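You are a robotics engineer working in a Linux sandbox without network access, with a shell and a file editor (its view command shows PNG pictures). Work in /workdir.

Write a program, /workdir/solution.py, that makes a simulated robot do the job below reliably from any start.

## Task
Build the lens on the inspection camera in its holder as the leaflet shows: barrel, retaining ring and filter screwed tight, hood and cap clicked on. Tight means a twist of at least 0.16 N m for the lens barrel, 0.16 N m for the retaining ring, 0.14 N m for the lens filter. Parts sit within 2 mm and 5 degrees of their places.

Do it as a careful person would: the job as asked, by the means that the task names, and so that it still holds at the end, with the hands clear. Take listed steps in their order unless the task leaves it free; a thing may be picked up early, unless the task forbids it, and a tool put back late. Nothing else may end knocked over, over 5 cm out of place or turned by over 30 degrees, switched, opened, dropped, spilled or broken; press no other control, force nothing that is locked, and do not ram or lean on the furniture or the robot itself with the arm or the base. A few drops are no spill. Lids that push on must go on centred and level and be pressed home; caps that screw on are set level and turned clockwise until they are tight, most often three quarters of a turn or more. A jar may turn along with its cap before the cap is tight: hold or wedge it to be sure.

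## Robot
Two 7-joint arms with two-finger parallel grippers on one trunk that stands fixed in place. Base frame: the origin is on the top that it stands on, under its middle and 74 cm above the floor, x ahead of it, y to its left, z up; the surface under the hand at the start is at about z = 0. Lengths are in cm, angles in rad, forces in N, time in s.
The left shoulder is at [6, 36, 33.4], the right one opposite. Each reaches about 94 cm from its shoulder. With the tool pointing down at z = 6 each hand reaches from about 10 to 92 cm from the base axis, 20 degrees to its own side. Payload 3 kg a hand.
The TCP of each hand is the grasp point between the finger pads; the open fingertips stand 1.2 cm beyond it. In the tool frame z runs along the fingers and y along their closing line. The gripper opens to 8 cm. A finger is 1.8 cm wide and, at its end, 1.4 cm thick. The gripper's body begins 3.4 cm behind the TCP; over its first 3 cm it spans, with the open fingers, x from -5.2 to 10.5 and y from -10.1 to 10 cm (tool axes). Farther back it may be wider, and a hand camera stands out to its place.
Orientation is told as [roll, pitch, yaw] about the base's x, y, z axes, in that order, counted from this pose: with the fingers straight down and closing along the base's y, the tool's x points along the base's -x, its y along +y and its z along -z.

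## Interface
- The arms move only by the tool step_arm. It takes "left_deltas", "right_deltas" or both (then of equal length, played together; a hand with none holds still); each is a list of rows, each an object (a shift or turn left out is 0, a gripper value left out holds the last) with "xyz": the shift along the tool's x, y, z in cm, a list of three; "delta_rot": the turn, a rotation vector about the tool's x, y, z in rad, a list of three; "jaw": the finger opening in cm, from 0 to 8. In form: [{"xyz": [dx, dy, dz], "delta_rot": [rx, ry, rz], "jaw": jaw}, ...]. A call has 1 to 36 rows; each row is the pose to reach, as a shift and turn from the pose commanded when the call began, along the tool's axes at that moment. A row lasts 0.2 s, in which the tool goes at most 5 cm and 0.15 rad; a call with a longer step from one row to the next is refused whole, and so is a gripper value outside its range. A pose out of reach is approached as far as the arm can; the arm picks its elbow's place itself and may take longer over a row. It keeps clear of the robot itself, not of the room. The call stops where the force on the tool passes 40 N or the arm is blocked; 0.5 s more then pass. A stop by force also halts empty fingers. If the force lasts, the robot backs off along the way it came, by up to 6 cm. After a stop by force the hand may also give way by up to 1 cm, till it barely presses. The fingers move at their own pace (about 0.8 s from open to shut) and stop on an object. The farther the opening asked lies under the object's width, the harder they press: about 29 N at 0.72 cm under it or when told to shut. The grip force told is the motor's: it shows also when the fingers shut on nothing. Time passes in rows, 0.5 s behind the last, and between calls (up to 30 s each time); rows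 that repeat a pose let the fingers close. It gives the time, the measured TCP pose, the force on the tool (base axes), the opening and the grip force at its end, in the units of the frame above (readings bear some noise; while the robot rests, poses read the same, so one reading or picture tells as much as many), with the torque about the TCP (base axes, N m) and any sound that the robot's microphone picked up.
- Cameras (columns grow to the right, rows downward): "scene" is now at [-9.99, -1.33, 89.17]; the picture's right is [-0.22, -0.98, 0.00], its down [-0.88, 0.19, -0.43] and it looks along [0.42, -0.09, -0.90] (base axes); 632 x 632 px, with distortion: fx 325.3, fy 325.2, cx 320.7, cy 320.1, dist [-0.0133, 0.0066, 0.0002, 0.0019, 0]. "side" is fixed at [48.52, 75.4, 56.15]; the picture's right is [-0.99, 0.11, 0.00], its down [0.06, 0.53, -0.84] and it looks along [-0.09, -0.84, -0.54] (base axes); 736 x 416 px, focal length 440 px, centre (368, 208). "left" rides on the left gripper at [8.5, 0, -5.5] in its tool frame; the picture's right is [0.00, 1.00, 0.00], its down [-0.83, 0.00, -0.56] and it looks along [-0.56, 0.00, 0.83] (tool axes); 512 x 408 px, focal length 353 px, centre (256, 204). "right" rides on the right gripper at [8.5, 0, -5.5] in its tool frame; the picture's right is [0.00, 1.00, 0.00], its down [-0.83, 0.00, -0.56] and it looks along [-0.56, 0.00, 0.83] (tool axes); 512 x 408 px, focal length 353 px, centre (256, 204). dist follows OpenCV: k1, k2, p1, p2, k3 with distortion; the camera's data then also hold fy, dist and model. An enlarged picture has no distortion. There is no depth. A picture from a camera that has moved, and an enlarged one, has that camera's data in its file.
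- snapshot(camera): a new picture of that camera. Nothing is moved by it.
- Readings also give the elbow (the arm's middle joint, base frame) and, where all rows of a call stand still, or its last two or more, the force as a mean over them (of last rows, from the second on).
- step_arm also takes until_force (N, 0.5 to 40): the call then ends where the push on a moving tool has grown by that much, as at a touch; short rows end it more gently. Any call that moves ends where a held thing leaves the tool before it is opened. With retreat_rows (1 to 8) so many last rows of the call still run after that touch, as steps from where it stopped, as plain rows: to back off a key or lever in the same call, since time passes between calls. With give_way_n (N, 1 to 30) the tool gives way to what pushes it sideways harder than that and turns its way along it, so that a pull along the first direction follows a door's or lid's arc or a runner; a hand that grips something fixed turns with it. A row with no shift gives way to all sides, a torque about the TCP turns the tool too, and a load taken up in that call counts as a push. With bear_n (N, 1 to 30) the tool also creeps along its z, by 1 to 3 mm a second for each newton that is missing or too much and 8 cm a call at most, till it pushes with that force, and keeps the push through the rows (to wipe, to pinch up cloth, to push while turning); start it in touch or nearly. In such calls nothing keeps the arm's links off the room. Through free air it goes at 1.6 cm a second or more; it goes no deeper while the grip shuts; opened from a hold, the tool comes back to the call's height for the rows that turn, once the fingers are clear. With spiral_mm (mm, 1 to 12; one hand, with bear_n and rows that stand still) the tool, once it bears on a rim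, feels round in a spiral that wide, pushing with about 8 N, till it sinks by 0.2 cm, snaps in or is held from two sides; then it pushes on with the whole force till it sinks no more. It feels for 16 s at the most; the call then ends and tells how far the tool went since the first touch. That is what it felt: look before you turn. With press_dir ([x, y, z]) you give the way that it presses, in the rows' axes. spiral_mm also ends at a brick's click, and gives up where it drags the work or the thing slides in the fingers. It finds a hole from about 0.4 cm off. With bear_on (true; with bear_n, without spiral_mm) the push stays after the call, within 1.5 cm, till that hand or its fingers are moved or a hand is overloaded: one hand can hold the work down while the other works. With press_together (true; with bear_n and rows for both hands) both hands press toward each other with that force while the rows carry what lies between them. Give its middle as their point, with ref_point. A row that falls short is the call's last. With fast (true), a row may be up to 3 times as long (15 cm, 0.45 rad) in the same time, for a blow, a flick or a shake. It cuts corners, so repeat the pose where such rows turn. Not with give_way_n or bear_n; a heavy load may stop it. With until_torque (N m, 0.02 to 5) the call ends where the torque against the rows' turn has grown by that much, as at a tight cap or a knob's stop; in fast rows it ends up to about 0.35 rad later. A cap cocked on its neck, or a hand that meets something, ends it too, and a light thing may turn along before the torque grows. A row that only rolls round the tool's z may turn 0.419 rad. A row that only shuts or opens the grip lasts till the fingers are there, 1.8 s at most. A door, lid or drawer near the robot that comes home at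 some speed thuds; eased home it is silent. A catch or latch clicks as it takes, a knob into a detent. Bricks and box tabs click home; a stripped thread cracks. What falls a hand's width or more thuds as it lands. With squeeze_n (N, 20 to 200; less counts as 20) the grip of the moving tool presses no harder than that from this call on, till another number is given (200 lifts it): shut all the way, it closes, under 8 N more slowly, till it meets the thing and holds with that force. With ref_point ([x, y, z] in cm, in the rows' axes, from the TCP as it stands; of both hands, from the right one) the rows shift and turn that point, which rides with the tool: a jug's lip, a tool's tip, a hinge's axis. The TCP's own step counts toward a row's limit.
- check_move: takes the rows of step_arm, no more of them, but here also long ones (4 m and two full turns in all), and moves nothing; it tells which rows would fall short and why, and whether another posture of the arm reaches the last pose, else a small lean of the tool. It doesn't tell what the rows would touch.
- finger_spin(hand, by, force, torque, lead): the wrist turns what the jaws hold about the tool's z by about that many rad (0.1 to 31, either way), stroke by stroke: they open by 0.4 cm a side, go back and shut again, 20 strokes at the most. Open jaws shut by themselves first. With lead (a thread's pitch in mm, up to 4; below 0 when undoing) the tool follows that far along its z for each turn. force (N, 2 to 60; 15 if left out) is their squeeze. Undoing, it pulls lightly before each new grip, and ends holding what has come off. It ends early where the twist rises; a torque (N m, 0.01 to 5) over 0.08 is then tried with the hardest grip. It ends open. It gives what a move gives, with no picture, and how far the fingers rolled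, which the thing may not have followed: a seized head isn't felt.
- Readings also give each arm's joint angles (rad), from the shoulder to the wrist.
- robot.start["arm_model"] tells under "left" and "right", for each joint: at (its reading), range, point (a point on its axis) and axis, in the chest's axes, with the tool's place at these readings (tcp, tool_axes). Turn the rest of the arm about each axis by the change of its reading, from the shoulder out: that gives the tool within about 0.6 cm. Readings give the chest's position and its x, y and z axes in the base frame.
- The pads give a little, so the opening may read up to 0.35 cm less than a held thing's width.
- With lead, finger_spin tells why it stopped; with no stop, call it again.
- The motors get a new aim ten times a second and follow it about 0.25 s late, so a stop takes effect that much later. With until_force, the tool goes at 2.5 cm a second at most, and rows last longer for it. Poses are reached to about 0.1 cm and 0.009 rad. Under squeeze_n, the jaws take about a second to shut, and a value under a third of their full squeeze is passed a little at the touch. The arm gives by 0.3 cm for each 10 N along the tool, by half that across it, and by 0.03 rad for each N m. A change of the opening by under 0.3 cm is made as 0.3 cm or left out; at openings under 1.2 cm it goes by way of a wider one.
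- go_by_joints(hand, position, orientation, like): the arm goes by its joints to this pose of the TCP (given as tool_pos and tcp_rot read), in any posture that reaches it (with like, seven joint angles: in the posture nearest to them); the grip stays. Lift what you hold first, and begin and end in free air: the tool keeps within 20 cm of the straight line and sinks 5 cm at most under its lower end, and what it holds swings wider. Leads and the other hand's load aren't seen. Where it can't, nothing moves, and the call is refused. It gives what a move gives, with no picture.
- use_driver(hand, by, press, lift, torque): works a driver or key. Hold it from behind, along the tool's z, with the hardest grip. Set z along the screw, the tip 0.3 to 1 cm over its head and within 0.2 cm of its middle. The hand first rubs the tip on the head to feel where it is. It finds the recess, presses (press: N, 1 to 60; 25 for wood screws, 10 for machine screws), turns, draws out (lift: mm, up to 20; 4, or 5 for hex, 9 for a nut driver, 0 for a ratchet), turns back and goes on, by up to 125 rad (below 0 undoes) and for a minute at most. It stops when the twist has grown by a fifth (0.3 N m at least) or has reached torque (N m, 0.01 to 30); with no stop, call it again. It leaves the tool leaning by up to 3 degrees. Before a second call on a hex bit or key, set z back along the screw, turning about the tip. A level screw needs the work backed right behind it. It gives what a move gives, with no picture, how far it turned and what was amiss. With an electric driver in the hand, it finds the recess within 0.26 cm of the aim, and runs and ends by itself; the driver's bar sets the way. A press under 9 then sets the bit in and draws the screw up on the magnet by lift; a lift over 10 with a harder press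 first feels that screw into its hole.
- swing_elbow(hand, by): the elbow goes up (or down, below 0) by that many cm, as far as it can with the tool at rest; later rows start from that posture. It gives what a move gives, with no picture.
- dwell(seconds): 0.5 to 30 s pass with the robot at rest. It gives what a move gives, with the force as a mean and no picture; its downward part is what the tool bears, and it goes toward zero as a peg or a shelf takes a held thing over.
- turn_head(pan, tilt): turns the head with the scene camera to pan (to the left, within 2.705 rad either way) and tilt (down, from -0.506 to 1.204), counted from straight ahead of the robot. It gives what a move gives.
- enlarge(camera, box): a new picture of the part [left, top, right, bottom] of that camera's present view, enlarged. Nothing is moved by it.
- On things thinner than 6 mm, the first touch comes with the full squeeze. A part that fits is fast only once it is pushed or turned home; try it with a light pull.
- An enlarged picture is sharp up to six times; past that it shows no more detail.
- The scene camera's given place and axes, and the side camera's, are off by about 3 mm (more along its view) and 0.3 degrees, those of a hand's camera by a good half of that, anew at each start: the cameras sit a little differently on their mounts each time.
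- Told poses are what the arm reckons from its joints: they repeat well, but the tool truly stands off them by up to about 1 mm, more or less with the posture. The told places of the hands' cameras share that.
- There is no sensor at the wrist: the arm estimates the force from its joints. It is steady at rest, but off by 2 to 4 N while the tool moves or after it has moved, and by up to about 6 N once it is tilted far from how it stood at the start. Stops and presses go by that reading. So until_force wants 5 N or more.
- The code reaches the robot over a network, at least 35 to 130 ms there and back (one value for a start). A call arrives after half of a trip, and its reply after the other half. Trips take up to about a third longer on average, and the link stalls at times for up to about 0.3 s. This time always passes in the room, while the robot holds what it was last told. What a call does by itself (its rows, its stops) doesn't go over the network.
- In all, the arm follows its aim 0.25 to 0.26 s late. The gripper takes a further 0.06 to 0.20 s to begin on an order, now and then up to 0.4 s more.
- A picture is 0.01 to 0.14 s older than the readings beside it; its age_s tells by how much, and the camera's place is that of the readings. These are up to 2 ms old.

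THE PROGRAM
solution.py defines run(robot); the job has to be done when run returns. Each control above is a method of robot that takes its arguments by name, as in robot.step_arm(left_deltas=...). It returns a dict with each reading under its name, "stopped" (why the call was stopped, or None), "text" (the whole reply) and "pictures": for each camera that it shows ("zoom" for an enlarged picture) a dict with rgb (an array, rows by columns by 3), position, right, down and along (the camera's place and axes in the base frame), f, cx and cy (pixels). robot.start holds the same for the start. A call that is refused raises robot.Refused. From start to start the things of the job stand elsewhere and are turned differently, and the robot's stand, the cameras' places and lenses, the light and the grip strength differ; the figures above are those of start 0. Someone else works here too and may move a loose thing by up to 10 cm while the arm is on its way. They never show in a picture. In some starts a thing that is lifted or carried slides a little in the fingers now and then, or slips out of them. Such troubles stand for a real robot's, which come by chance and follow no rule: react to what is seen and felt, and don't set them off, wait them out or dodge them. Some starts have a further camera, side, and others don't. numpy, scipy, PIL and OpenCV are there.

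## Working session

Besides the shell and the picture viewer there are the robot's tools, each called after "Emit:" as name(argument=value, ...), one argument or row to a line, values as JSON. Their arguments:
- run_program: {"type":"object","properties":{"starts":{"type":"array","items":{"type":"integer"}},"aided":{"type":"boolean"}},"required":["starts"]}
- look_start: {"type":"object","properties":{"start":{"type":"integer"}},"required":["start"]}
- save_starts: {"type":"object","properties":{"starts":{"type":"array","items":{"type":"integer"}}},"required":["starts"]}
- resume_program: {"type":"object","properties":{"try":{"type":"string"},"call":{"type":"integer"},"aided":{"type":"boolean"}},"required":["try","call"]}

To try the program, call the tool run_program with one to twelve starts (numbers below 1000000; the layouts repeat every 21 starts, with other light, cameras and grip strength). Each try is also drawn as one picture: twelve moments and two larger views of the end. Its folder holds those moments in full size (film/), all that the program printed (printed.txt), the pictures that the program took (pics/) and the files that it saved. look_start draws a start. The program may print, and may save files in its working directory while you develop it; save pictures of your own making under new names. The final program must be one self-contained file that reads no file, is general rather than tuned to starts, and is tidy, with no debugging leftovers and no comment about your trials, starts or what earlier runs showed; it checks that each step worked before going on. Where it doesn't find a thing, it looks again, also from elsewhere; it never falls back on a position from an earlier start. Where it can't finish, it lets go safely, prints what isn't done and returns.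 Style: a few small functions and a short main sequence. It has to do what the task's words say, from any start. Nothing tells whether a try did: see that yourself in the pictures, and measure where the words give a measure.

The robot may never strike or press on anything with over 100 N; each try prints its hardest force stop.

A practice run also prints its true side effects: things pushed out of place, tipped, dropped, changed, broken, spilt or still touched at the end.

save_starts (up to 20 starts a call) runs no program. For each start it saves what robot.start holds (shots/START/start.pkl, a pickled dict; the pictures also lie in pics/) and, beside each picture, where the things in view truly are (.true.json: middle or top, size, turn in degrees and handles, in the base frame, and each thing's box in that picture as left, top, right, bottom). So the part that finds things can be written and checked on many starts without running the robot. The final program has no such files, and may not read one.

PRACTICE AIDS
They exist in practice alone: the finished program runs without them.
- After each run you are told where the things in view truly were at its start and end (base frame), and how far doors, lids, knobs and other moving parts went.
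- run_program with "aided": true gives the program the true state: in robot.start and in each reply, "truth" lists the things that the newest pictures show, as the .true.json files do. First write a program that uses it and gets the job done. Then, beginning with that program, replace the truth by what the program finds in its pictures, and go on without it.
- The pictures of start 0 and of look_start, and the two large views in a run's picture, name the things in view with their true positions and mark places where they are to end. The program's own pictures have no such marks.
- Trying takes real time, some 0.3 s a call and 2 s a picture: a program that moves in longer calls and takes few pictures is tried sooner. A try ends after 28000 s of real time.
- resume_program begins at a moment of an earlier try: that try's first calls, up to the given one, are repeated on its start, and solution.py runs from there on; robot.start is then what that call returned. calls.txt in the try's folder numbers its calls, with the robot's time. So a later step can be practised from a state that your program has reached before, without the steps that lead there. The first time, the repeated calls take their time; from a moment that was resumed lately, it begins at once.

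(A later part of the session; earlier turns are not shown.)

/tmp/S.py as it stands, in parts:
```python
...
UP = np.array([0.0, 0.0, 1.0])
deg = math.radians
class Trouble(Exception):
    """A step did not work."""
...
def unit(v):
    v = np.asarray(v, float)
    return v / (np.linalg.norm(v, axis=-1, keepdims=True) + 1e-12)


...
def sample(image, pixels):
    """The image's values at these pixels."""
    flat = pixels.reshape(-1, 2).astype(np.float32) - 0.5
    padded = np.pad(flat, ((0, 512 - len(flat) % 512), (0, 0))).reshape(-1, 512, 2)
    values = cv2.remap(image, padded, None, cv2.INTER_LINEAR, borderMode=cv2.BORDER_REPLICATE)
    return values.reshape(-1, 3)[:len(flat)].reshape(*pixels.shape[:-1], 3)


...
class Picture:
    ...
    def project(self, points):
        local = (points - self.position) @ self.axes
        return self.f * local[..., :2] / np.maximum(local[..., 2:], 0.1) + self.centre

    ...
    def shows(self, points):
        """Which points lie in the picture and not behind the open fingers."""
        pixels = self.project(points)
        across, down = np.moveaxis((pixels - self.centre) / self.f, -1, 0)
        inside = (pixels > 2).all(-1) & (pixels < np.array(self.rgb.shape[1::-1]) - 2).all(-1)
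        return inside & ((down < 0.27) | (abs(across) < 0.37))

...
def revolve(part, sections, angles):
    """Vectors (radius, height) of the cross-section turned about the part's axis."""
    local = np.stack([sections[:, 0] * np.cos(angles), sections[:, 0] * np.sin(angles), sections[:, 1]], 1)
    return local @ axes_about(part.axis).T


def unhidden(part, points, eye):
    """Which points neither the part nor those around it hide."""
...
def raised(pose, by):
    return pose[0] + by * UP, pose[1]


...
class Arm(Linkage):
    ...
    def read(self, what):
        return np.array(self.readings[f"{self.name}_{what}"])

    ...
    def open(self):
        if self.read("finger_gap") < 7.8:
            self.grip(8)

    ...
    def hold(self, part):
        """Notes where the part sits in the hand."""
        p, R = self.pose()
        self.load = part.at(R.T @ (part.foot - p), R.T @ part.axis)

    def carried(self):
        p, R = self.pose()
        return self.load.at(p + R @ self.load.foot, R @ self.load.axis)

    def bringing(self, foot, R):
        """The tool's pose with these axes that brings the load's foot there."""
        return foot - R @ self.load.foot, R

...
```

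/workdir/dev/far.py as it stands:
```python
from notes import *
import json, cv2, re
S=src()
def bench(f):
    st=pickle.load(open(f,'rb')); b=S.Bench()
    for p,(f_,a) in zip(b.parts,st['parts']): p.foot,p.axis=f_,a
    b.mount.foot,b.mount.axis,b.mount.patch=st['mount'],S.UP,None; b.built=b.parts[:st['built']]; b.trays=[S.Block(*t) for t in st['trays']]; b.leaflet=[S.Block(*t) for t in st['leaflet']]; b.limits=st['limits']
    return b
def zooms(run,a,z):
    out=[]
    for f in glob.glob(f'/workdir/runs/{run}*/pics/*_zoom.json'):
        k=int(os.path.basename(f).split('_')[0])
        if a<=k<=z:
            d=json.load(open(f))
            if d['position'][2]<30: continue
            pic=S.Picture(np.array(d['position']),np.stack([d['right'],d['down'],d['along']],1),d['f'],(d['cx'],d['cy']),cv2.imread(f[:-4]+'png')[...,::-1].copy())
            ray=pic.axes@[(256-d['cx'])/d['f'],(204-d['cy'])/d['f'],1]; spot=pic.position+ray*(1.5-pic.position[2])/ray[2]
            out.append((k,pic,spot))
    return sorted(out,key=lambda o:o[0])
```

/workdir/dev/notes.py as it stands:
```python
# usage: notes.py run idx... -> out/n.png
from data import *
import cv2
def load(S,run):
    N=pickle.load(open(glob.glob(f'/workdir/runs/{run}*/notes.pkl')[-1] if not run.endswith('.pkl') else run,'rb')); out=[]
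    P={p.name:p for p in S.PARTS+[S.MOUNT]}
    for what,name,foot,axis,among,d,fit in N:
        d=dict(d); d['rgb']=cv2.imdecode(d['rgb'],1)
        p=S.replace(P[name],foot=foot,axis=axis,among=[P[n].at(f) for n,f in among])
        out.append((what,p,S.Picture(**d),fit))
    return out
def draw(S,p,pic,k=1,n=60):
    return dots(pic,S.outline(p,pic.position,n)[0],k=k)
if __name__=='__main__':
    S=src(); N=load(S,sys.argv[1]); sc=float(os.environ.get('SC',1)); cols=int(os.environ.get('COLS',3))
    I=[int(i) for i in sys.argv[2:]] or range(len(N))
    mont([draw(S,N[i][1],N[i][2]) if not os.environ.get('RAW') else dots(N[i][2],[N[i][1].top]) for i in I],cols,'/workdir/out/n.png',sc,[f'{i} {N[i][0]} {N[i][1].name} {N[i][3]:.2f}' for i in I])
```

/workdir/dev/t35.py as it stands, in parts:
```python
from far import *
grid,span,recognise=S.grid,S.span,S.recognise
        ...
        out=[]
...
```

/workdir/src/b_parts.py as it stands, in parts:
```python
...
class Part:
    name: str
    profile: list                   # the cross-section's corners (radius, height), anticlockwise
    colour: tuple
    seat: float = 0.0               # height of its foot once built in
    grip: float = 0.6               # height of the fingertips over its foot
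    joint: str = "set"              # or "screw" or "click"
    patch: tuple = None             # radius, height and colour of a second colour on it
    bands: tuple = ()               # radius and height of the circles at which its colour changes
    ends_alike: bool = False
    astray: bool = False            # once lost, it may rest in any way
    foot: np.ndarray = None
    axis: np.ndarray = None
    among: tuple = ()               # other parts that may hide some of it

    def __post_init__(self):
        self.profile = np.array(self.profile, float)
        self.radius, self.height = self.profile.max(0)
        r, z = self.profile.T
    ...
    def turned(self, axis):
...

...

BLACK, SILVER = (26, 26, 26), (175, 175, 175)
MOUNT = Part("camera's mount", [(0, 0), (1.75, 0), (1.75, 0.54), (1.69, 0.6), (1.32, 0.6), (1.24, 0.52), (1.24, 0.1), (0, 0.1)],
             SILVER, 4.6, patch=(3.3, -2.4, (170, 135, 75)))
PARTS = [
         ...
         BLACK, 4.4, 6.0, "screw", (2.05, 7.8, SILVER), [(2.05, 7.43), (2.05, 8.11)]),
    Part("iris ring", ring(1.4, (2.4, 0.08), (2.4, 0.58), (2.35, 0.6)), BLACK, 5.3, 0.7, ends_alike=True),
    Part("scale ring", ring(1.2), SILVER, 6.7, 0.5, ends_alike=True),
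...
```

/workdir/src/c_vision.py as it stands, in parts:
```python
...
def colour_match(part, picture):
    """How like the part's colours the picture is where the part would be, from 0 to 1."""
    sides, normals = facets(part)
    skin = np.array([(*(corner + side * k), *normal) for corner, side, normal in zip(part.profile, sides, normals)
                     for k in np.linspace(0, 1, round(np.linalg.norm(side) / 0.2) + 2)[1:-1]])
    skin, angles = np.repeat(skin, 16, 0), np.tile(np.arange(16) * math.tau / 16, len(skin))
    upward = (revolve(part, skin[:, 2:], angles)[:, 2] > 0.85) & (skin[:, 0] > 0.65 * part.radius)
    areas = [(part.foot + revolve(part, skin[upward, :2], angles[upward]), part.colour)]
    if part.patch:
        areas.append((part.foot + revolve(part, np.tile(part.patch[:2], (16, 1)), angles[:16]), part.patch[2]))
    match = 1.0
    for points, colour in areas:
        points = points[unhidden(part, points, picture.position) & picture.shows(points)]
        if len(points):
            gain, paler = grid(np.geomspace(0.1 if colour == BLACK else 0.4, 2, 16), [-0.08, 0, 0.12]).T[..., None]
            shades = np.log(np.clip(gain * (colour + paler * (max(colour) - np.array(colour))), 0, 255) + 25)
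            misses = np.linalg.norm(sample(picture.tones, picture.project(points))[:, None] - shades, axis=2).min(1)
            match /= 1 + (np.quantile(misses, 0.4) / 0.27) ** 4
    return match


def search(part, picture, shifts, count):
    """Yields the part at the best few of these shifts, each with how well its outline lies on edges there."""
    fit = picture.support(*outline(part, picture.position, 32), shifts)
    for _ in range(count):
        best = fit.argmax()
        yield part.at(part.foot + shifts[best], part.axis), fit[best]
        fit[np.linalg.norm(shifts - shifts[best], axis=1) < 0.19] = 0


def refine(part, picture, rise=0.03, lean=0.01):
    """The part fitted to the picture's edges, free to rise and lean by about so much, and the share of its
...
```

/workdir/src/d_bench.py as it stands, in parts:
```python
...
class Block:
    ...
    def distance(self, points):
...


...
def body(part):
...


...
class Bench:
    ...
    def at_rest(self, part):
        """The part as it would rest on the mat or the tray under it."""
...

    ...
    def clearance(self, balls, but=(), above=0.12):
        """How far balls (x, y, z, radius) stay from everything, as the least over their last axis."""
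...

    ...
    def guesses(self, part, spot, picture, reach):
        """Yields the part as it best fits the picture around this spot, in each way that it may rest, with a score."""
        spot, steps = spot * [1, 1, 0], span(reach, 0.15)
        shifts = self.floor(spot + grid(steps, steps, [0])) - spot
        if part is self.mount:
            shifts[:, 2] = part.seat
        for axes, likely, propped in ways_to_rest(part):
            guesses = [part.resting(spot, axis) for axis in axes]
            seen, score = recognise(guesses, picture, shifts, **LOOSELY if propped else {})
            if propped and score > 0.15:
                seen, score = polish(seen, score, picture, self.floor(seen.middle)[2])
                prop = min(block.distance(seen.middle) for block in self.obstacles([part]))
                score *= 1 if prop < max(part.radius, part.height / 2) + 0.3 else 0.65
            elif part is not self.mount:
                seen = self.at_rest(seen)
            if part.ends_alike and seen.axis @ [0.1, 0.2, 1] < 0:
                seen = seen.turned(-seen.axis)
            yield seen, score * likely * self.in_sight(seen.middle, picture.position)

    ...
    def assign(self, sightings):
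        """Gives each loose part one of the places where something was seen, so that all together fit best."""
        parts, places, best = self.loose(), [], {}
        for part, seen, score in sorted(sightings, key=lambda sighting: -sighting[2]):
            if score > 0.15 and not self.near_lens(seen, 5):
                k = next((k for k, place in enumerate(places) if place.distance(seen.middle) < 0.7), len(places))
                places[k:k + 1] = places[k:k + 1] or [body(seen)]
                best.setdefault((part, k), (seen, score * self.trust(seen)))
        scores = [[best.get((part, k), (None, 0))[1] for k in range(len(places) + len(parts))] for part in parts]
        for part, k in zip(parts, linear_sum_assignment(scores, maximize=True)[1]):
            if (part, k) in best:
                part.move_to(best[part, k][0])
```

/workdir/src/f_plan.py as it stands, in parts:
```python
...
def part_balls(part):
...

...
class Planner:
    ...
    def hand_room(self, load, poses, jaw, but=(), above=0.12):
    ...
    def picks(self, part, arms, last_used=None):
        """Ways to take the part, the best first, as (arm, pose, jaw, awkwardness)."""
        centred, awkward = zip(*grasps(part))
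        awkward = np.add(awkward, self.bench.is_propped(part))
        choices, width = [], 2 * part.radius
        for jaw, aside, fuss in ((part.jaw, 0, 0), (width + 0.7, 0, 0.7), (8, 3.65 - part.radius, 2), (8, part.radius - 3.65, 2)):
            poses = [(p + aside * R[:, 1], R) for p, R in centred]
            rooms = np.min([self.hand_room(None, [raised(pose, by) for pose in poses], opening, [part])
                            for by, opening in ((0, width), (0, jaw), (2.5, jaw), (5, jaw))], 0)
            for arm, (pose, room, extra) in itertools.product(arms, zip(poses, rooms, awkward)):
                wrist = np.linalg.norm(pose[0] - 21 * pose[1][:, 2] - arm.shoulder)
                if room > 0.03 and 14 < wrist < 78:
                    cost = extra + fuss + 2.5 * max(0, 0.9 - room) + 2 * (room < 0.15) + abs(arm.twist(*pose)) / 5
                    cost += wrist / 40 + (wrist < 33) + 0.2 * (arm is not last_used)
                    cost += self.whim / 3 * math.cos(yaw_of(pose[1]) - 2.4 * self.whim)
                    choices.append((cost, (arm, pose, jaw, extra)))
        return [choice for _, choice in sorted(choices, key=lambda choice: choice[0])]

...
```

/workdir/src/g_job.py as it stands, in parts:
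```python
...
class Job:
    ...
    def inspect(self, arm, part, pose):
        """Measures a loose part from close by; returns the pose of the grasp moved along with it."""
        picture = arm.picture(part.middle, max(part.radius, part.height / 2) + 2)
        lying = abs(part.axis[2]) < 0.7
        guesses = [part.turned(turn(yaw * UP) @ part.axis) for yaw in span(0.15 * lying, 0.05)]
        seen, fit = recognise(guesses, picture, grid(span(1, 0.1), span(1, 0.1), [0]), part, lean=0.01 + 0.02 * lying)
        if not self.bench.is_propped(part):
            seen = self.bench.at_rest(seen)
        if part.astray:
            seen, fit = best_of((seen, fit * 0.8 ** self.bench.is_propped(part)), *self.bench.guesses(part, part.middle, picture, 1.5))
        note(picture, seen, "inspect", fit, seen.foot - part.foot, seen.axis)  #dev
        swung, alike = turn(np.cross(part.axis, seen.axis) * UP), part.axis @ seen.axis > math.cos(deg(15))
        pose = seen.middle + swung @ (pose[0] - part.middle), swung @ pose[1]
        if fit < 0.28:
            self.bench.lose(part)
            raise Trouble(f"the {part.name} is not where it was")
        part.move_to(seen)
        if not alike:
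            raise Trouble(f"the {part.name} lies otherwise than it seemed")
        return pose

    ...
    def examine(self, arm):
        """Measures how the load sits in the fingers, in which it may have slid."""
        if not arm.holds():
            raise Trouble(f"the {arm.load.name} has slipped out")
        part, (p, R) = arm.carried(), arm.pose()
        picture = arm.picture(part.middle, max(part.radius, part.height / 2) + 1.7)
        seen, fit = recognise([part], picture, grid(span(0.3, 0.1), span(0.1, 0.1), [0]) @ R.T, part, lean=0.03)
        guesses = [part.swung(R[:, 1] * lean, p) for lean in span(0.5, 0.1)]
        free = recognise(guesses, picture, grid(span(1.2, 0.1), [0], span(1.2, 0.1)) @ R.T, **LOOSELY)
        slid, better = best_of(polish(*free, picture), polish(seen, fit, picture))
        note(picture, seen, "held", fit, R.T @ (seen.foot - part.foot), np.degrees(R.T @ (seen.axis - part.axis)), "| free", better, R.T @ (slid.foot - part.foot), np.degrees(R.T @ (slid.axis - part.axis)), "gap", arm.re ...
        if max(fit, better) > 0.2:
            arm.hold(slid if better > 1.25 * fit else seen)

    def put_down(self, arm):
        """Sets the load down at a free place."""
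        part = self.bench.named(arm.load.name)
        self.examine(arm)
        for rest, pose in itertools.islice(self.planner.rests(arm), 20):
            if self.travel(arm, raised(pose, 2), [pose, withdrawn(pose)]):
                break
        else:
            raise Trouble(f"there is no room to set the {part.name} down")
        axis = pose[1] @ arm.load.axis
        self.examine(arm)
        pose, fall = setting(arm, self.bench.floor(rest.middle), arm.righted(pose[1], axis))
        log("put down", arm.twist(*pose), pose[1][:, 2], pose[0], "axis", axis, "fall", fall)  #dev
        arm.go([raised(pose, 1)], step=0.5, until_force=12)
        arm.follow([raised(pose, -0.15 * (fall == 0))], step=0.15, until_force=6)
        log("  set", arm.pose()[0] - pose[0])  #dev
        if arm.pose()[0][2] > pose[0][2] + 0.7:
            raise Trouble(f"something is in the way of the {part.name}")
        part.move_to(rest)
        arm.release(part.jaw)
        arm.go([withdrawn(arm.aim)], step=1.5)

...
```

View /workdir/out/n.png

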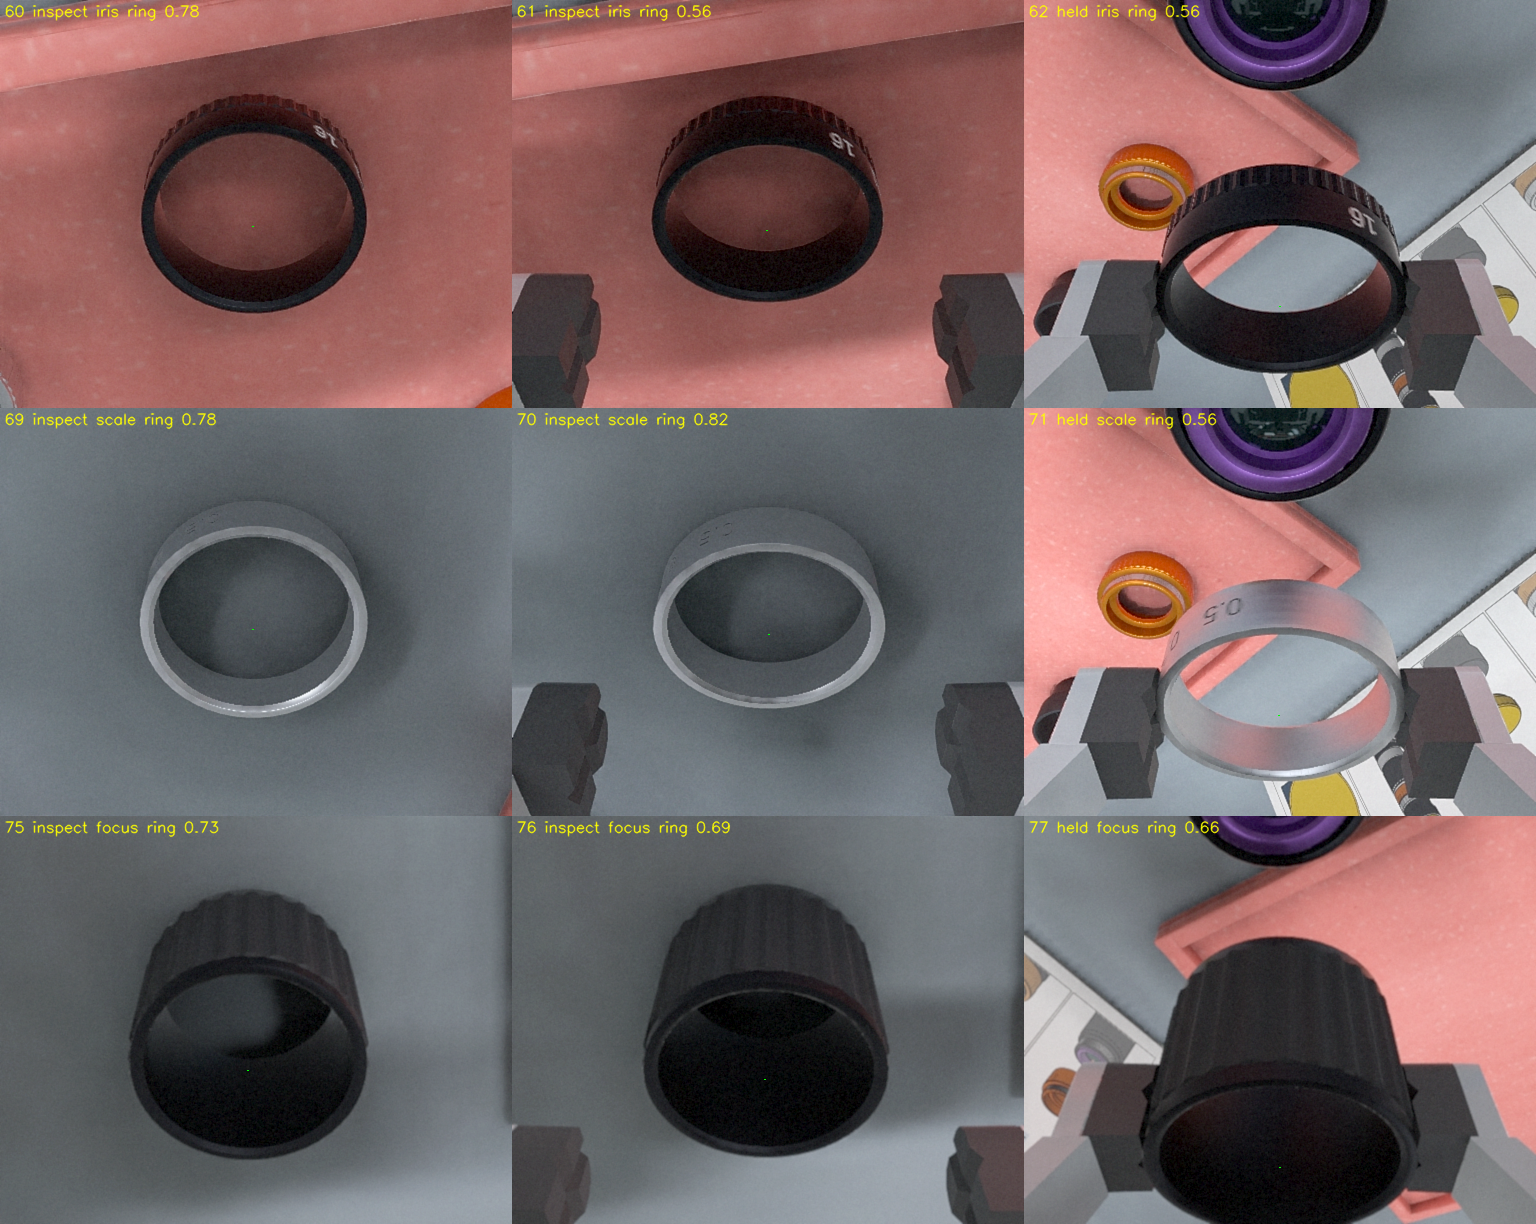

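```bash
cd /workdir && grep -h -E "TROUBLE|^located|held thing" runs/041*/log.txt runs/042*/log.txt | cut -c1-260; ls runs/041_start21; grep -i -E "scale|upside|turned" runs/041_start21/*.txt | cut -c1-220 | head -20
```

```text
located 41 [] []
   ! 209 go_by_joints stopped (left hand): the held thing left the tool; the commanded pose is now the measured one
TROUBLE 209 the left arm was stopped: stopped (left hand): the held thing left the tool; the commanded pose is now the measured one
located 46 [] [('rear lens cell', array([50.55, 24.08,  0.7 ]), array([0., 0., 1.]), np.float64(0.8))]
   ! 322 go_by_joints stopped (left hand): the held thing left the tool; the commanded pose is now the measured one
TROUBLE 322 the left arm was stopped: stopped (left hand): the held thing left the tool; the commanded pose is now the measured one
located 47 [] [('rear lens cell', array([50.39, 23.7 ,  0.7 ]), array([0., 0., 1.]), np.float64(0.8))]
TROUBLE 589 the long spacer is not as it was
located 38 [] [('long spacer', array([ 8.72, 12.59,  0.9 ]), array([0., 0., 1.]), np.float64(0.71))]
   ! 893 go_by_joints stopped (right hand): the held thing left the tool; the commanded pose is now the measured one
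TROUBLE 893 the right arm was stopped: stopped (right hand): the held thing left the tool; the commanded pose is now the measured one
located 39 [] [('scale ring', array([ 46.46, -67.65,   2.35]), array([ 0.96,  0.28, -0.  ]), np.float64(0.78))]
TROUBLE 982 the scale ring is out of reach
TROUBLE 982 the scale ring is out of reach
located 33 [] [('scale ring', array([ 27.39, -52.29,   2.87]), array([-0.  , -0.72,  0.69]), np.float64(0.68))]
TROUBLE 1070 the scale ring is not as it was
located 27 [] [('scale ring', array([ 37.97, -51.36,   3.8 ]), array([-0.  , -0.72,  0.69]), np.float64(0.67))]
TROUBLE 1157 the scale ring is not as it was
located 30 [] [('scale ring', array([ 38.55, -51.43,   3.78]), array([-0.  , -0.72,  0.69]), np.float64(0.67))]
TROUBLE 1248 the scale ring is not as it was
located 26 [] [('scale ring', array([ 38.54, -51.47,   3.7 ]), array([-0.  , -0.72,  0.69]), np.float64(0.67))]
TROUBLE 1337 the fingers missed the scale ring
located 33 [] [('scale ring', array([ 38.56, -51.46,   3.72]), array([-0.  , -0.72,  0.69]), np.float64(0.67))]
TROUBLE 1433 the scale ring is not as it was
located 41 [] []
   ! 389 go_by_joints stopped (left hand): the held thing left the tool; the commanded pose is now the measured one
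TROUBLE 389 the left arm was stopped: stopped (left hand): the held thing left the tool; the commanded pose is now the measured one
located 43 [] [('long spacer', array([36.06, 37.85,  2.5 ]), array([-0.07,  1.  ,  0.  ]), np.float64(0.66))]
TROUBLE 491 the long spacer is not as it was
located 36 [] [('long spacer', array([47.87, 20.92,  0.9 ]), array([0., 0., 1.]), np.float64(0.62))]
TROUBLE 689 the right hand did not arrive: stopped in row 3 (right hand): the arm was blocked (hand on something outside); the commanded pose is now the measured one
TROUBLE 702 something is in the way of the lens barrel
TROUBLE 714 something is in the way of the lens barrel
located 46 [] []
located 47 [] []
   ! 330 go_by_joints stopped (left hand): the held thing left the tool; the commanded pose is now the measured one
TROUBLE 330 the left arm was stopped: stopped (left hand): the held thing left the tool; the commanded pose is now the measured one
located 39 [] [('aperture stop', array([ 48.12, -33.16,   1.7 ]), array([0.74, 0.67, 0.  ]), np.float64(0.65))]
TROUBLE 453 the aperture stop is not where it was
located 40 [] [('aperture stop', array([53.34, 26.33,  0.65]), array([0., 0., 1.]), np.float64(0.49))]
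TROUBLE 769 the iris ring does not go in
TROUBLE 973 the lens is out of reach
TROUBLE 1006 the lens hood is not where it was
located 32 [] [('lens hood', array([ 32.43, -28.83,   2.1 ]), array([0., 0., 1.]), np.float64(0.63))]
located 50 [] []
TROUBLE 402 the fingers missed the long spacer
located 41 [] [('long spacer', array([22.67, 46.1 ,  1.7 ]), array([0., 0., 1.]), np.float64(0.62))]
TROUBLE 691 the scale ring did not go home
located 46 [] []
TROUBLE 347 the lens is out of reach
calls.txt
film
film.png
log.txt
notes.pkl
pics
printed.txt
solution.py
state_0.pkl
state_1.pkl
state_2.pkl
state_3.pkl
state_4.pkl
state_5.pkl
state_6.pkl
state_7.pkl
state_8.pkl
state_9.pkl
state_end.pkl
runs/041_start21/log.txt:take scale ring right twist 0.05 z [ 0.  0. -1.] jaw 6.1 awkward 3.5 [ 25.28 -50.49   2.95]
runs/041_start21/log.txt:  [73] inspect scale ring 0.63 [0.19 0.14 0.  ] [0. 0. 1.] | true [25.5, -50.3] [0.8, 2.0] 0 seen [ 25.47 -50.35] 0.8
runs/041_start21/log.txt:  [74] inspect scale ring 0.36 [ 0.01 -0.01  0.  ] [0. 0. 1.] | true [25.5, -50.3] [0.8, 2.0] 0 seen [ 25.48 -50.35] 0.8
runs/041_start21/log.txt:  [75] held scale ring 0.68 [ 0.   -0.01 -0.  ] [0.93 0.1  0.01] | free 0.7 [ 0.   -0.01 -0.01] [0.91 0.09 0.01] gap 4.56 | true [25.5, -50.3] [3.3, 4.5] 0 seen [ 25.46 -50.35] 3.31
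runs/041_start21/log.txt:located 39 [] [('scale ring', array([ 46.46, -67.65,   2.35]), array([ 0.96,  0.28, -0.  ]), np.float64(0.78))]
runs/041_start21/log.txt:TROUBLE 982 the scale ring is out of reach
runs/041_start21/log.txt:TROUBLE 982 the scale ring is out of reach
runs/041_start21/log.txt:located 33 [] [('scale ring', array([ 27.39, -52.29,   2.87]), array([-0.  , -0.72,  0.69]), np.float64(0.68))]
runs/041_start21/log.txt:take scale ring right twist 0.92 z [ 0.    0.37 -0.93] jaw 5.4 awkward 3.06 [ 27.39 -52.28   2.86]
runs/041_start21/log.txt:  [76] inspect scale ring 0.06 [ 0.01 -0.03 -0.  ] [-0.01 -0.72  0.7 ] | true [31.9, -47.5] [0.8, 2.0] 0 seen [ 27.39 -52.32] 2.46
runs/041_start21/log.txt:TROUBLE 1070 the scale ring is not as it was
runs/041_start21/log.txt:located 27 [] [('scale ring', array([ 37.97, -51.36,   3.8 ]), array([-0.  , -0.72,  0.69]), np.float64(0.67))]
runs/041_start21/log.txt:take scale ring right twist -2.02 z [ 0.    0.37 -0.93] jaw 6.1 awkward 3.06 [ 37.97 -51.35   3.78]
runs/041_start21/log.txt:  [77] inspect scale ring 0.12 [ 0.89 -1.55 -0.88] [-0.2  -0.69  0.7 ] | true [31.9, -47.5] [0.8, 2.0] 0 seen [ 38.74 -52.89] 2.51
runs/041_start21/log.txt:TROUBLE 1157 the scale ring is not as it was
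runs/041_start21/log.txt:located 30 [] [('scale ring', array([ 38.55, -51.43,   3.78]), array([-0.  , -0.72,  0.69]), np.float64(0.67))]
runs/041_start21/log.txt:take scale ring right twist -2.01 z [ 0.    0.37 -0.93] jaw 6.1 awkward 3.06 [ 38.55 -51.42   3.76]
runs/041_start21/log.txt:  [78] inspect scale ring 0.18 [ 0.26 -1.56 -0.57] [-0.2  -0.61  0.77] | true [31.9, -47.5] [0.8, 2.0] 0 seen [ 38.69 -52.93] 2.8
runs/041_start21/log.txt:TROUBLE 1248 the scale ring is not as it was
runs/041_start21/log.txt:located 26 [] [('scale ring', array([ 38.54, -51.47,   3.7 ]), array([-0.  , -0.72,  0.69]), np.float64(0.67))]
```

```bash
cd /workdir && cat > dev/t36.py <<'EOF'
from far import *
for run in sys.argv[1:]:
    try: N=load(S,run)
    except Exception as e: print(run,e); continue
    for i,(what,part,picture,f0) in enumerate(N):
        if part.name!='iris ring' or what not in('inspect','held'): continue
        angles=np.linspace(0,S.math.tau,720,endpoint=False); out=[]
        for h in (.35,1.05):
            pts=part.foot+S.revolve(part,np.tile([2.39,h],(720,1)),angles)
            vis=S.unhidden(part,pts,picture.position)&picture.shows(pts)
            t=S.sample(picture.tones,picture.project(pts)).mean(1)
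            d=(t-np.roll(t,6))*vis*np.roll(vis,6)
            F=abs(np.fft.rfft(np.clip(d,-.1,.1)))/max(vis.sum(),1); k=25+F[25:120].argmax()
            out.append(f'n {vis.sum()} peak {k} {F[k]:.4f} med {np.median(abs(d[vis])):.4f}')
        print(run[-9:],i,what,*out,sep=' | ')
EOF
python3 dev/t36.py 040 041_start21 041_start23 042_start24 042_start25 042_start26 042_start27 039 036
```

```text
1_start21 | 62 | inspect | n 0 peak 25 0.0000 med nan | n 379 peak 57 0.0082 med 0.0262
1_start21 | 63 | inspect | n 0 peak 25 0.0000 med nan | n 290 peak 48 0.0237 med 0.0343
1_start21 | 64 | held | n 0 peak 25 0.0000 med nan | n 205 peak 48 0.0373 med 0.0617
1_start21 | 65 | held | n 0 peak 25 0.0000 med nan | n 207 peak 48 0.0343 med 0.0507
1_start21 | 66 | inspect | n 237 peak 46 0.0424 med 0.1485 | n 361 peak 32 0.0225 med 0.0870
1_start21 | 67 | inspect | n 252 peak 46 0.0431 med 0.1670 | n 350 peak 32 0.0169 med 0.0916
1_start21 | 68 | held | n 257 peak 45 0.0423 med 0.2780 | n 342 peak 33 0.0174 med 0.1170
1_start23 | 78 | inspect | n 235 peak 50 0.0431 med 0.1342 | n 360 peak 32 0.0250 med 0.0918
1_start23 | 79 | inspect | n 251 peak 50 0.0427 med 0.1699 | n 349 peak 33 0.0240 med 0.1036
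1_start23 | 80 | held | n 254 peak 45 0.0434 med 0.2615 | n 341 peak 52 0.0159 med 0.1145
2_start24 | 60 | inspect | n 237 peak 50 0.0422 med 0.1270 | n 361 peak 42 0.0107 med 0.0620
2_start24 | 61 | inspect | n 252 peak 50 0.0441 med 0.1400 | n 345 peak 38 0.0128 med 0.0573
2_start24 | 62 | held | n 256 peak 50 0.0434 med 0.2651 | n 342 peak 69 0.0123 med 0.0875
2_start25 | 67 | inspect | n 237 peak 46 0.0406 med 0.1278 | n 362 peak 32 0.0209 med 0.0731
2_start25 | 68 | inspect | n 253 peak 50 0.0446 med 0.1704 | n 351 peak 32 0.0200 med 0.0791
2_start25 | 69 | held | n 256 peak 50 0.0466 med 0.2964 | n 342 peak 32 0.0186 med 0.1134
2_start25 | 71 | held | n 260 peak 45 0.0429 med 0.1630 | n 344 peak 58 0.0137 med 0.1082
2_start25 | 72 | held | n 266 peak 45 0.0389 med 0.1107 | n 346 peak 31 0.0163 med 0.0756
2_start25 | 73 | inspect | n 237 peak 50 0.0430 med 0.1269 | n 362 peak 32 0.0110 med 0.0363
2_start25 | 74 | inspect | n 255 peak 50 0.0437 med 0.1425 | n 351 peak 25 0.0131 med 0.0419
2_start25 | 75 | held | n 256 peak 50 0.0430 med 0.2308 | n 343 peak 25 0.0092 med 0.0517
2_start26 | 58 | inspect | n 236 peak 46 0.0425 med 0.1190 | n 360 peak 33 0.0216 med 0.0811
2_start26 | 59 | inspect | n 253 peak 46 0.0399 med 0.1113 | n 345 peak 33 0.0213 med 0.0844
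2_start26 | 60 | held | n 256 peak 50 0.0446 med 0.2394 | n 342 peak 31 0.0145 med 0.1055
2_start27 | 64 | inspect | n 274 peak 50 0.0405 med 0.1368 | n 361 peak 53 0.0129 med 0.0548
2_start27 | 65 | inspect | n 271 peak 50 0.0363 med 0.0850 | n 349 peak 57 0.0100 med 0.0628
2_start27 | 66 | held | n 275 peak 46 0.0348 med 0.1026 | n 349 peak 43 0.0085 med 0.0501
2_start27 | 67 | held | n 275 peak 49 0.0372 med 0.1135 | n 350 peak 36 0.0100 med 0.0527
2_start27 | 68 | inspect | n 239 peak 46 0.0425 med 0.1406 | n 361 peak 33 0.0120 med 0.0476
2_start27 | 69 | inspect | n 253 peak 46 0.0430 med 0.1682 | n 345 peak 40 0.0087 med 0.0548
2_start27 | 70 | held | n 258 peak 46 0.0437 med 0.2535 | n 340 peak 35 0.0093 med 0.0638
numpy/_core/fromnumeric.py:3860: RuntimeWarning: Mean of empty slice.
  return _methods._mean(a, axis=axis, dtype=dtype,
numpy/_core/_methods.py:144: RuntimeWarning: invalid value encountered in divide
  ret = ret.dtype.type(ret / rcount)
```

```bash
cd /workdir && cp -r src old/src_v6 && python3 - <<'EOF'
import re
def sub(f,a,b):
    s=open(f).read(); assert s.count(a)==1,(f,a,s.count(a)); open(f,'w').write(s.replace(a,b))
# colours of a part on the lens
sub('src/c_vision.py','''    upward = (revolve(part, skin[:, 2:], angles)[:, 2] > 0.85) & (skin[:, 0] > 0.65 * part.radius)
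    areas = [(part.foot + revolve(part, skin[upward, :2], angles[upward]), part.colour)]
''','''    upward = revolve(part, skin[:, 2:], angles)[:, 2]
    plain = (upward > (-0.1 if part.among else 0.85)) & (skin[:, 0] > 0.65 * part.radius)   # walls mirror the bench
    areas = [(part.foot + revolve(part, skin[plain, :2], angles[plain]), part.colour)]
''')
sub('src/c_vision.py','''def search(part, picture, shifts, count):''','''def knurled(part, picture, height):
    """How plainly the part's wall shows the ridges of a knurl at this height."""
    angles = np.linspace(0, math.tau, 720, endpoint=False)
    outward = revolve(part, np.tile([1, 0], (720, 1)), angles)
    points = part.foot + height * part.axis + part.radius * outward
    facing = (outward * unit(picture.position - points)).sum(1) > 0.25
    tones = sample(picture.tones, picture.project(points)).mean(1)
    steps = np.clip(tones - np.roll(tones, 6), -0.1, 0.1) * facing
    return abs(np.fft.rfft(steps))[RIDGES - 4:RIDGES + 5].max() / max(facing.sum(), 100)


def right_way_round(part, picture):
    """The part turned end for end if its knurl shows at the other end."""
    if part.knurl and knurled(part, picture, part.height - part.knurl) > max(0.025, 1.5 * knurled(part, picture, part.knurl)):
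        return part.turned(-part.axis)
    return part


def search(part, picture, shifts, count):''')
sub('src/b_parts.py','''    ends_alike: bool = False
''','''    ends_alike: bool = False        # in outline
    knurl: float = None             # height of a knurled band that tells its ends apart
''')
sub('src/b_parts.py','''BLACK, 5.3, 0.7, ends_alike=True),''','''BLACK, 5.3, 0.7, ends_alike=True, knurl=0.35),''')
sub('src/b_parts.py','''BLACK, SILVER = (26, 26, 26), (175, 175, 175)
''','''BLACK, SILVER = (26, 26, 26), (175, 175, 175)
RIDGES = 48                         # of a knurl
''')
sub('src/d_bench.py','''            if part.ends_alike and seen.axis @ [0.1, 0.2, 1] < 0:
''','''            if part.ends_alike and seen.axis @ (UP + 3 * (UP if part.axis is None else part.axis)) < 0:
''')
sub('src/d_bench.py','''                k = next((k for k, place in enumerate(places) if place.distance(seen.middle) < 0.7), len(places))
''','''                same = [min(place.distance(seen.middle), body(seen).distance(place.middle)) < 0.7 for place in places]
                k = (same + [True]).index(True)
''')
sub('src/g_job.py','''*self.bench.guesses(part, part.middle, picture, 1.5))
''','''*self.bench.guesses(part, part.middle, picture, 1.5))
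            seen = right_way_round(seen, picture)
''')
sub('src/g_job.py','''        if max(fit, better) > 0.2:
            arm.hold(slid if better > 1.25 * fit else seen)
''','''        seen = slid if better > 1.25 * fit else seen
        if not part.tall and seen.axis @ part.axis > math.cos(deg(3.5)):    # a picture does not tell so slight a lean
            seen, _ = refine(seen.turned(part.axis), picture, lean=0)
        if max(fit, better) > 0.2:
            arm.hold(seen)
''')
sub('src/f_plan.py','''                            for by, opening in ((0, width), (0, jaw), (2.5, jaw), (5, jaw))], 0)
''','''                            for by, opening in ((0, width), (0, jaw), (2.5, jaw), (5, jaw))], 0)
            if aside:                                       # the closing fingers shove the part that far
                shoved = [part_balls(part) + [*(aside * R[:, 1] + 0.3 * UP), 0] for _, R in centred]
                rooms = np.minimum(rooms, self.bench.clearance(np.array(shoved), [part], 0))
''')
sub('src/g_job.py','''        else:
            raise Trouble(f"there is no room to set the {part.name} down")
''','''        else:                                               # with no way from here, it goes straight down
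            rest = self.bench.at_rest(arm.carried())
            pose = arm.bringing(rest.foot, arm.aim[1])
            if self.planner.hand_room(arm.load, [raised(pose, by) for by in (0.5, 2, 4)], part.jaw).min() < -0.1:
                raise Trouble(f"there is no room to set the {part.name} down")
''')
EOF
(for r in 041_start23 042_start24 042_start25 042_start26 042_start27; do python3 dev/t35.py $r > out/t35_$r.txt & done; wait); cat out/t35_*.txt | sort
cat > dev/t36.py <<'EOF'
from far import *
for run in sys.argv[1:]:
    N=load(S,run)
    for i,(what,part,picture,f0) in enumerate(N):
        if part.name!='iris ring' or what not in('inspect','held'): continue
        print(run[-9:],i,what,*(round(S.knurled(part,picture,h),3) for h in (.35,1.05)), S.right_way_round(part,picture).axis@part.axis>0, S.right_way_round(part.turned(-part.axis),picture).axis@part.axis>0)
EOF
python3 dev/t36.py 041_start21 041_start23 042_start24 042_start25 042_start26 042_start27
```

```text
aperture stop    0.67 [-0.03  0.06  0.02]    | missing third lens cell  0.00 [0. 0. 0.]             26 31
aperture stop    0.67 [-0.05  0.01  0.03]    | missing third lens cell  0.00 [0. 0. 0.]             27 31
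aperture stop    0.70 [ 0.03 -0.04 -0.03]    | missing third lens cell  0.00 [0. 0. 0.]             23 35
aperture stop    0.71 [ 0.08 -0.04 -0.02]    | missing third lens cell  0.00 [0. 0. 0.]             24 31
aperture stop    0.72 [-0.02 -0.01 -0.01]    | missing third lens cell  0.00 [0. 0. 0.]             25 42
focus ring       0.61 [-0.05  0.01  0.1 ]    | missing retaining ring   0.00 [0. 0. 0.]             26 76
focus ring       0.67 [-0.07 -0.05  0.1 ]    | missing retaining ring   0.00 [0. 0. 0.]             27 86
focus ring       0.69 [-0.   -0.05  0.03]    | missing retaining ring   0.00 [0. 0. 0.]             25 87
focus ring       0.78 [ 0.02 -0.04  0.06]    | missing retaining ring   0.00 [0. 0. 0.]             24 79
focus ring       0.79 [-0.1  -0.01  0.08]    | missing retaining ring   0.00 [0. 0. 0.]             23 92
front lens cell  0.71 [ 0.01  0.01 -0.02]    | missing lens barrel      0.07 [-0.32 -0.07  0.31]    26 48
front lens cell  0.71 [-0.01  0.05 -0.04]    | missing lens barrel      0.02 [-0.16 -0.27  0.21]    23 58
front lens cell  0.79 [-0.07 -0.03 -0.04]    | missing lens barrel      0.04 [ 0.23  0.23 -0.05]    25 57
front lens cell  0.80 [ 0.07  0.01 -0.03]    | missing lens barrel      0.02 [ 0.36  0.31 -0.02]    24 46
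front lens cell  0.81 [-0.09  0.08  0.01]    | missing lens barrel      0.03 [-0.2  -0.32 -0.02]    27 54
iris ring        0.61 [-0.07 -0.03  0.03]    | missing scale ring       0.00 [0. 0. 0.]             23 82
iris ring        0.67 [ 0.04 -0.03  0.05]    | missing scale ring       0.02 [0.06 0.02 0.44]       24 64
iris ring        0.67 [-0.05  0.04  0.11]    | missing scale ring       0.03 [ 0.2  -0.06  0.02]    27 72
iris ring        0.72 [-0.06 -0.08  0.05]    | missing scale ring       0.00 [0. 0. 0.]             25 77
iris ring        0.75 [-0.05  0.04  0.08]    | missing scale ring       0.00 [0. 0. 0.]             26 62
lens barrel      0.45 [ 0.06  0.07 -0.07]    | missing iris ring        0.42 [ 0.11  0.16 -0.04]    24 59
lens barrel      0.66 [ 0.04  0.   -0.03]    | missing iris ring        0.39 [ 0.1   0.1  -0.01]    25 66
lens barrel      0.67 [-0.03 -0.03 -0.02]    | missing iris ring        0.46 [-0.1  -0.15 -0.  ]    23 77
lens barrel      0.68 [-0.04 -0.    0.01]    | missing iris ring        0.46 [0.   0.07 0.13]       27 63
lens barrel      0.71 [-0.01  0.06 -0.01]    | missing iris ring        0.36 [ 0.01  0.12 -0.03]    26 57
lens filter      0.66 [-0.01 -0.02 -0.11]    | missing lens hood        0.00 [0. 0. 0.]             24 89
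lens filter      0.70 [-0.02  0.03 -0.08]    | missing lens hood        0.00 [0. 0. 0.]             23 102
lens filter      0.71 [ 0.01 -0.08 -0.09]    | missing lens hood        0.00 [0. 0. 0.]             25 97
lens filter      0.72 [-0.04  0.02 -0.12]    | missing lens hood        0.05 [-0.1  -0.04  0.17]    26 86
lens filter      0.73 [-0.08 -0.03 -0.07]    | missing lens hood        0.00 [0. 0. 0.]             27 96
lens hood        0.69 [0.01 0.   0.01]       | missing dust cap         0.00 [0. 0. 0.]             26 91
lens hood        0.71 [-0.01  0.07 -0.01]    | missing dust cap         0.00 [0. 0. 0.]             27 101
lens hood        0.76 [-0.01  0.04 -0.04]    | missing dust cap         0.00 [0. 0. 0.]             23 107
lens hood        0.77 [ 0.    0.04 -0.1 ]    | missing dust cap         0.00 [0. 0. 0.]             24 94
lens hood        0.78 [ 0.06 -0.01 -0.1 ]    | missing dust cap         0.00 [0. 0. 0.]             25 108
long spacer      0.62 [-0.09  0.03  0.02]    | missing front lens cell  0.07 [ 0.   -0.01 -0.04]    23 52
long spacer      0.65 [-0.07  0.01 -0.01]    | missing front lens cell  0.05 [-0.07  0.01  0.01]    25 52
long spacer      0.67 [ 0.04 -0.04 -0.01]    | missing front lens cell  0.09 [ 0.06 -0.06 -0.  ]    24 41
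long spacer      0.68 [-0.11  0.15  0.05]    | missing front lens cell  0.10 [-0.29 -0.16  0.04]    27 49
long spacer      0.69 [-0.13 -0.01  0.02]    | missing front lens cell  0.06 [-0.07 -0.03 -0.11]    23 53
long spacer      0.73 [-0.06  0.1   0.02]    | missing front lens cell  0.05 [-0.04  0.03 -0.01]    26 43
rear lens cell   0.79 [-0.04  0.07  0.  ]    | missing short spacer     0.04 [-0.09  0.14  0.03]    23 16
rear lens cell   0.81 [-0.06  0.07  0.05]    | missing short spacer     0.05 [-0.03  0.03 -0.06]    27 16
rear lens cell   0.82 [ 0.   -0.04 -0.01]    | missing short spacer     0.06 [ 0.01 -0.03 -0.03]    25 16
rear lens cell   0.82 [-0.01  0.05  0.02]    | missing short spacer     0.00 [0. 0. 0.]             24 16
rear lens cell   0.82 [0.   0.   0.03]       | missing short spacer     0.00 [0. 0. 0.]             26 16
retaining ring   0.25 [ 0.04 -0.04  0.09]    | missing lens filter      0.00 [0. 0. 0.]             26 81
retaining ring   0.43 [-0.04 -0.   -0.01]    | missing lens filter      0.04 [-0.   -0.26  0.42]    23 97
retaining ring   0.45 [-0.07 -0.04 -0.02]    | missing lens filter      0.02 [ 0.05 -0.3   0.4 ]    27 91
retaining ring   0.46 [ 0.04 -0.04 -0.04]    | missing lens filter      0.05 [ 0.   -0.06 -0.03]    25 92
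retaining ring   0.53 [ 0.04  0.02 -0.06]    | missing lens filter      0.07 [ 0.37  0.01 -0.04]    24 84
scale ring       0.68 [ 0.01 -0.03  0.07]    | missing focus ring       0.28 [ 0.37 -0.29  0.54]    23 87
scale ring       0.68 [0.01 0.02 0.1 ]       | missing focus ring       0.22 [ 0.04  0.07 -0.04]    26 68
scale ring       0.69 [ 0.02 -0.    0.09]    | missing focus ring       0.23 [ 0.05  0.04 -0.01]    26 71
scale ring       0.71 [0.03 0.   0.07]       | missing focus ring       0.37 [-0.14 -0.33  0.24]    24 73
scale ring       0.73 [0.02 0.02 0.1 ]       | missing focus ring       0.31 [-0.3   0.14  0.25]    26 70
scale ring       0.75 [ 0.01 -0.    0.09]    | missing focus ring       0.28 [ 0.39 -0.3   0.45]    26 67
scale ring       0.75 [-0.    0.02  0.1 ]    | missing focus ring       0.31 [ 0.03 -0.03 -0.  ]    24 74
scale ring       0.76 [-0.01 -0.06  0.08]    | missing focus ring       0.33 [ 0.36 -0.19  0.61]    25 82
scale ring       0.81 [0.03 0.01 0.06]       | missing focus ring       0.22 [ 0.04  0.03 -0.  ]    26 69
scale ring       0.85 [-0.05 -0.08  0.1 ]    | missing focus ring       0.28 [-0.18  0.34 -0.03]    27 81
second lens cell 0.71 [ 0.01 -0.    0.02]    | missing aperture stop    0.00 [0. 0. 0.]             23 30
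second lens cell 0.74 [-0.07  0.09  0.06]    | missing aperture stop    0.00 [0. 0. 0.]             27 26
second lens cell 0.76 [0.03 0.03 0.03]       | missing aperture stop    0.00 [0. 0. 0.]             26 26
second lens cell 0.77 [-0.06 -0.02  0.03]    | missing aperture stop    0.00 [0. 0. 0.]             25 26
second lens cell 0.78 [ 0.1  -0.03  0.03]    | missing aperture stop    0.00 [0. 0. 0.]             24 26
short spacer     0.58 [-0.04  0.04 -0.03]    | missing second lens cell 0.00 [0. 0. 0.]             23 25
short spacer     0.64 [-0.07 -0.03  0.02]    | missing second lens cell 0.00 [0. 0. 0.]             25 21
short spacer     0.64 [0.01 0.15 0.07]       | missing second lens cell 0.00 [0. 0. 0.]             27 21
short spacer     0.65 [ 0.03  0.07 -0.  ]    | missing second lens cell 0.00 [0. 0. 0.]             24 21
short spacer     0.66 [-0.    0.04  0.03]    | missing second lens cell 0.00 [0. 0. 0.]             26 21
third lens cell  0.52 [-0.01  0.1   0.2 ]    | missing long spacer      0.00 [0. 0. 0.]             26 36
third lens cell  0.70 [-0.06  0.09  0.05]    | missing long spacer      0.00 [0. 0. 0.]             27 40
third lens cell  0.75 [-0.01 -0.07 -0.03]    | missing long spacer      0.03 [-0.06 -0.17  0.09]    25 47
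third lens cell  0.75 [-0.02  0.03 -0.03]    | missing long spacer      0.00 [0. 0. 0.]             23 40
third lens cell  0.79 [ 0.08 -0.03 -0.  ]    | missing long spacer      0.04 [ 0.05  0.02 -0.04]    24 36
1_start21 62 inspect 0.0 0.0 True False
1_start21 63 inspect 0.0 0.0 True False
1_start21 64 held 0.0 0.0 True False
1_start21 65 held 0.0 0.0 True False
1_start21 66 inspect 0.042 0.01 True True
1_start21 67 inspect 0.043 0.009 True True
1_start21 68 held 0.044 0.012 True True
1_start23 78 inspect 0.044 0.016 True True
1_start23 79 inspect 0.044 0.017 True True
1_start23 80 held 0.043 0.017 True True
2_start24 60 inspect 0.042 0.014 True True
2_start24 61 inspect 0.046 0.012 True True
2_start24 62 held 0.048 0.012 True True
2_start25 67 inspect 0.04 0.017 True True
2_start25 68 inspect 0.045 0.01 True True
2_start25 69 held 0.047 0.015 True True
2_start25 71 held 0.042 0.013 True True
2_start25 72 held 0.039 0.009 True True
2_start25 73 inspect 0.045 0.005 True True
2_start25 74 inspect 0.042 0.009 True True
2_start25 75 held 0.044 0.004 True True
2_start26 58 inspect 0.042 0.012 True True
2_start26 59 inspect 0.04 0.015 True True
2_start26 60 held 0.046 0.017 True True
2_start27 64 inspect 0.04 0.017 True True
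2_start27 65 inspect 0.039 0.01 True True
2_start27 66 held 0.038 0.006 True True
2_start27 67 held 0.041 0.009 True True
2_start27 68 inspect 0.042 0.009 True True
2_start27 69 inspect 0.044 0.01 True True
2_start27 70 held 0.044 0.011 True True
```

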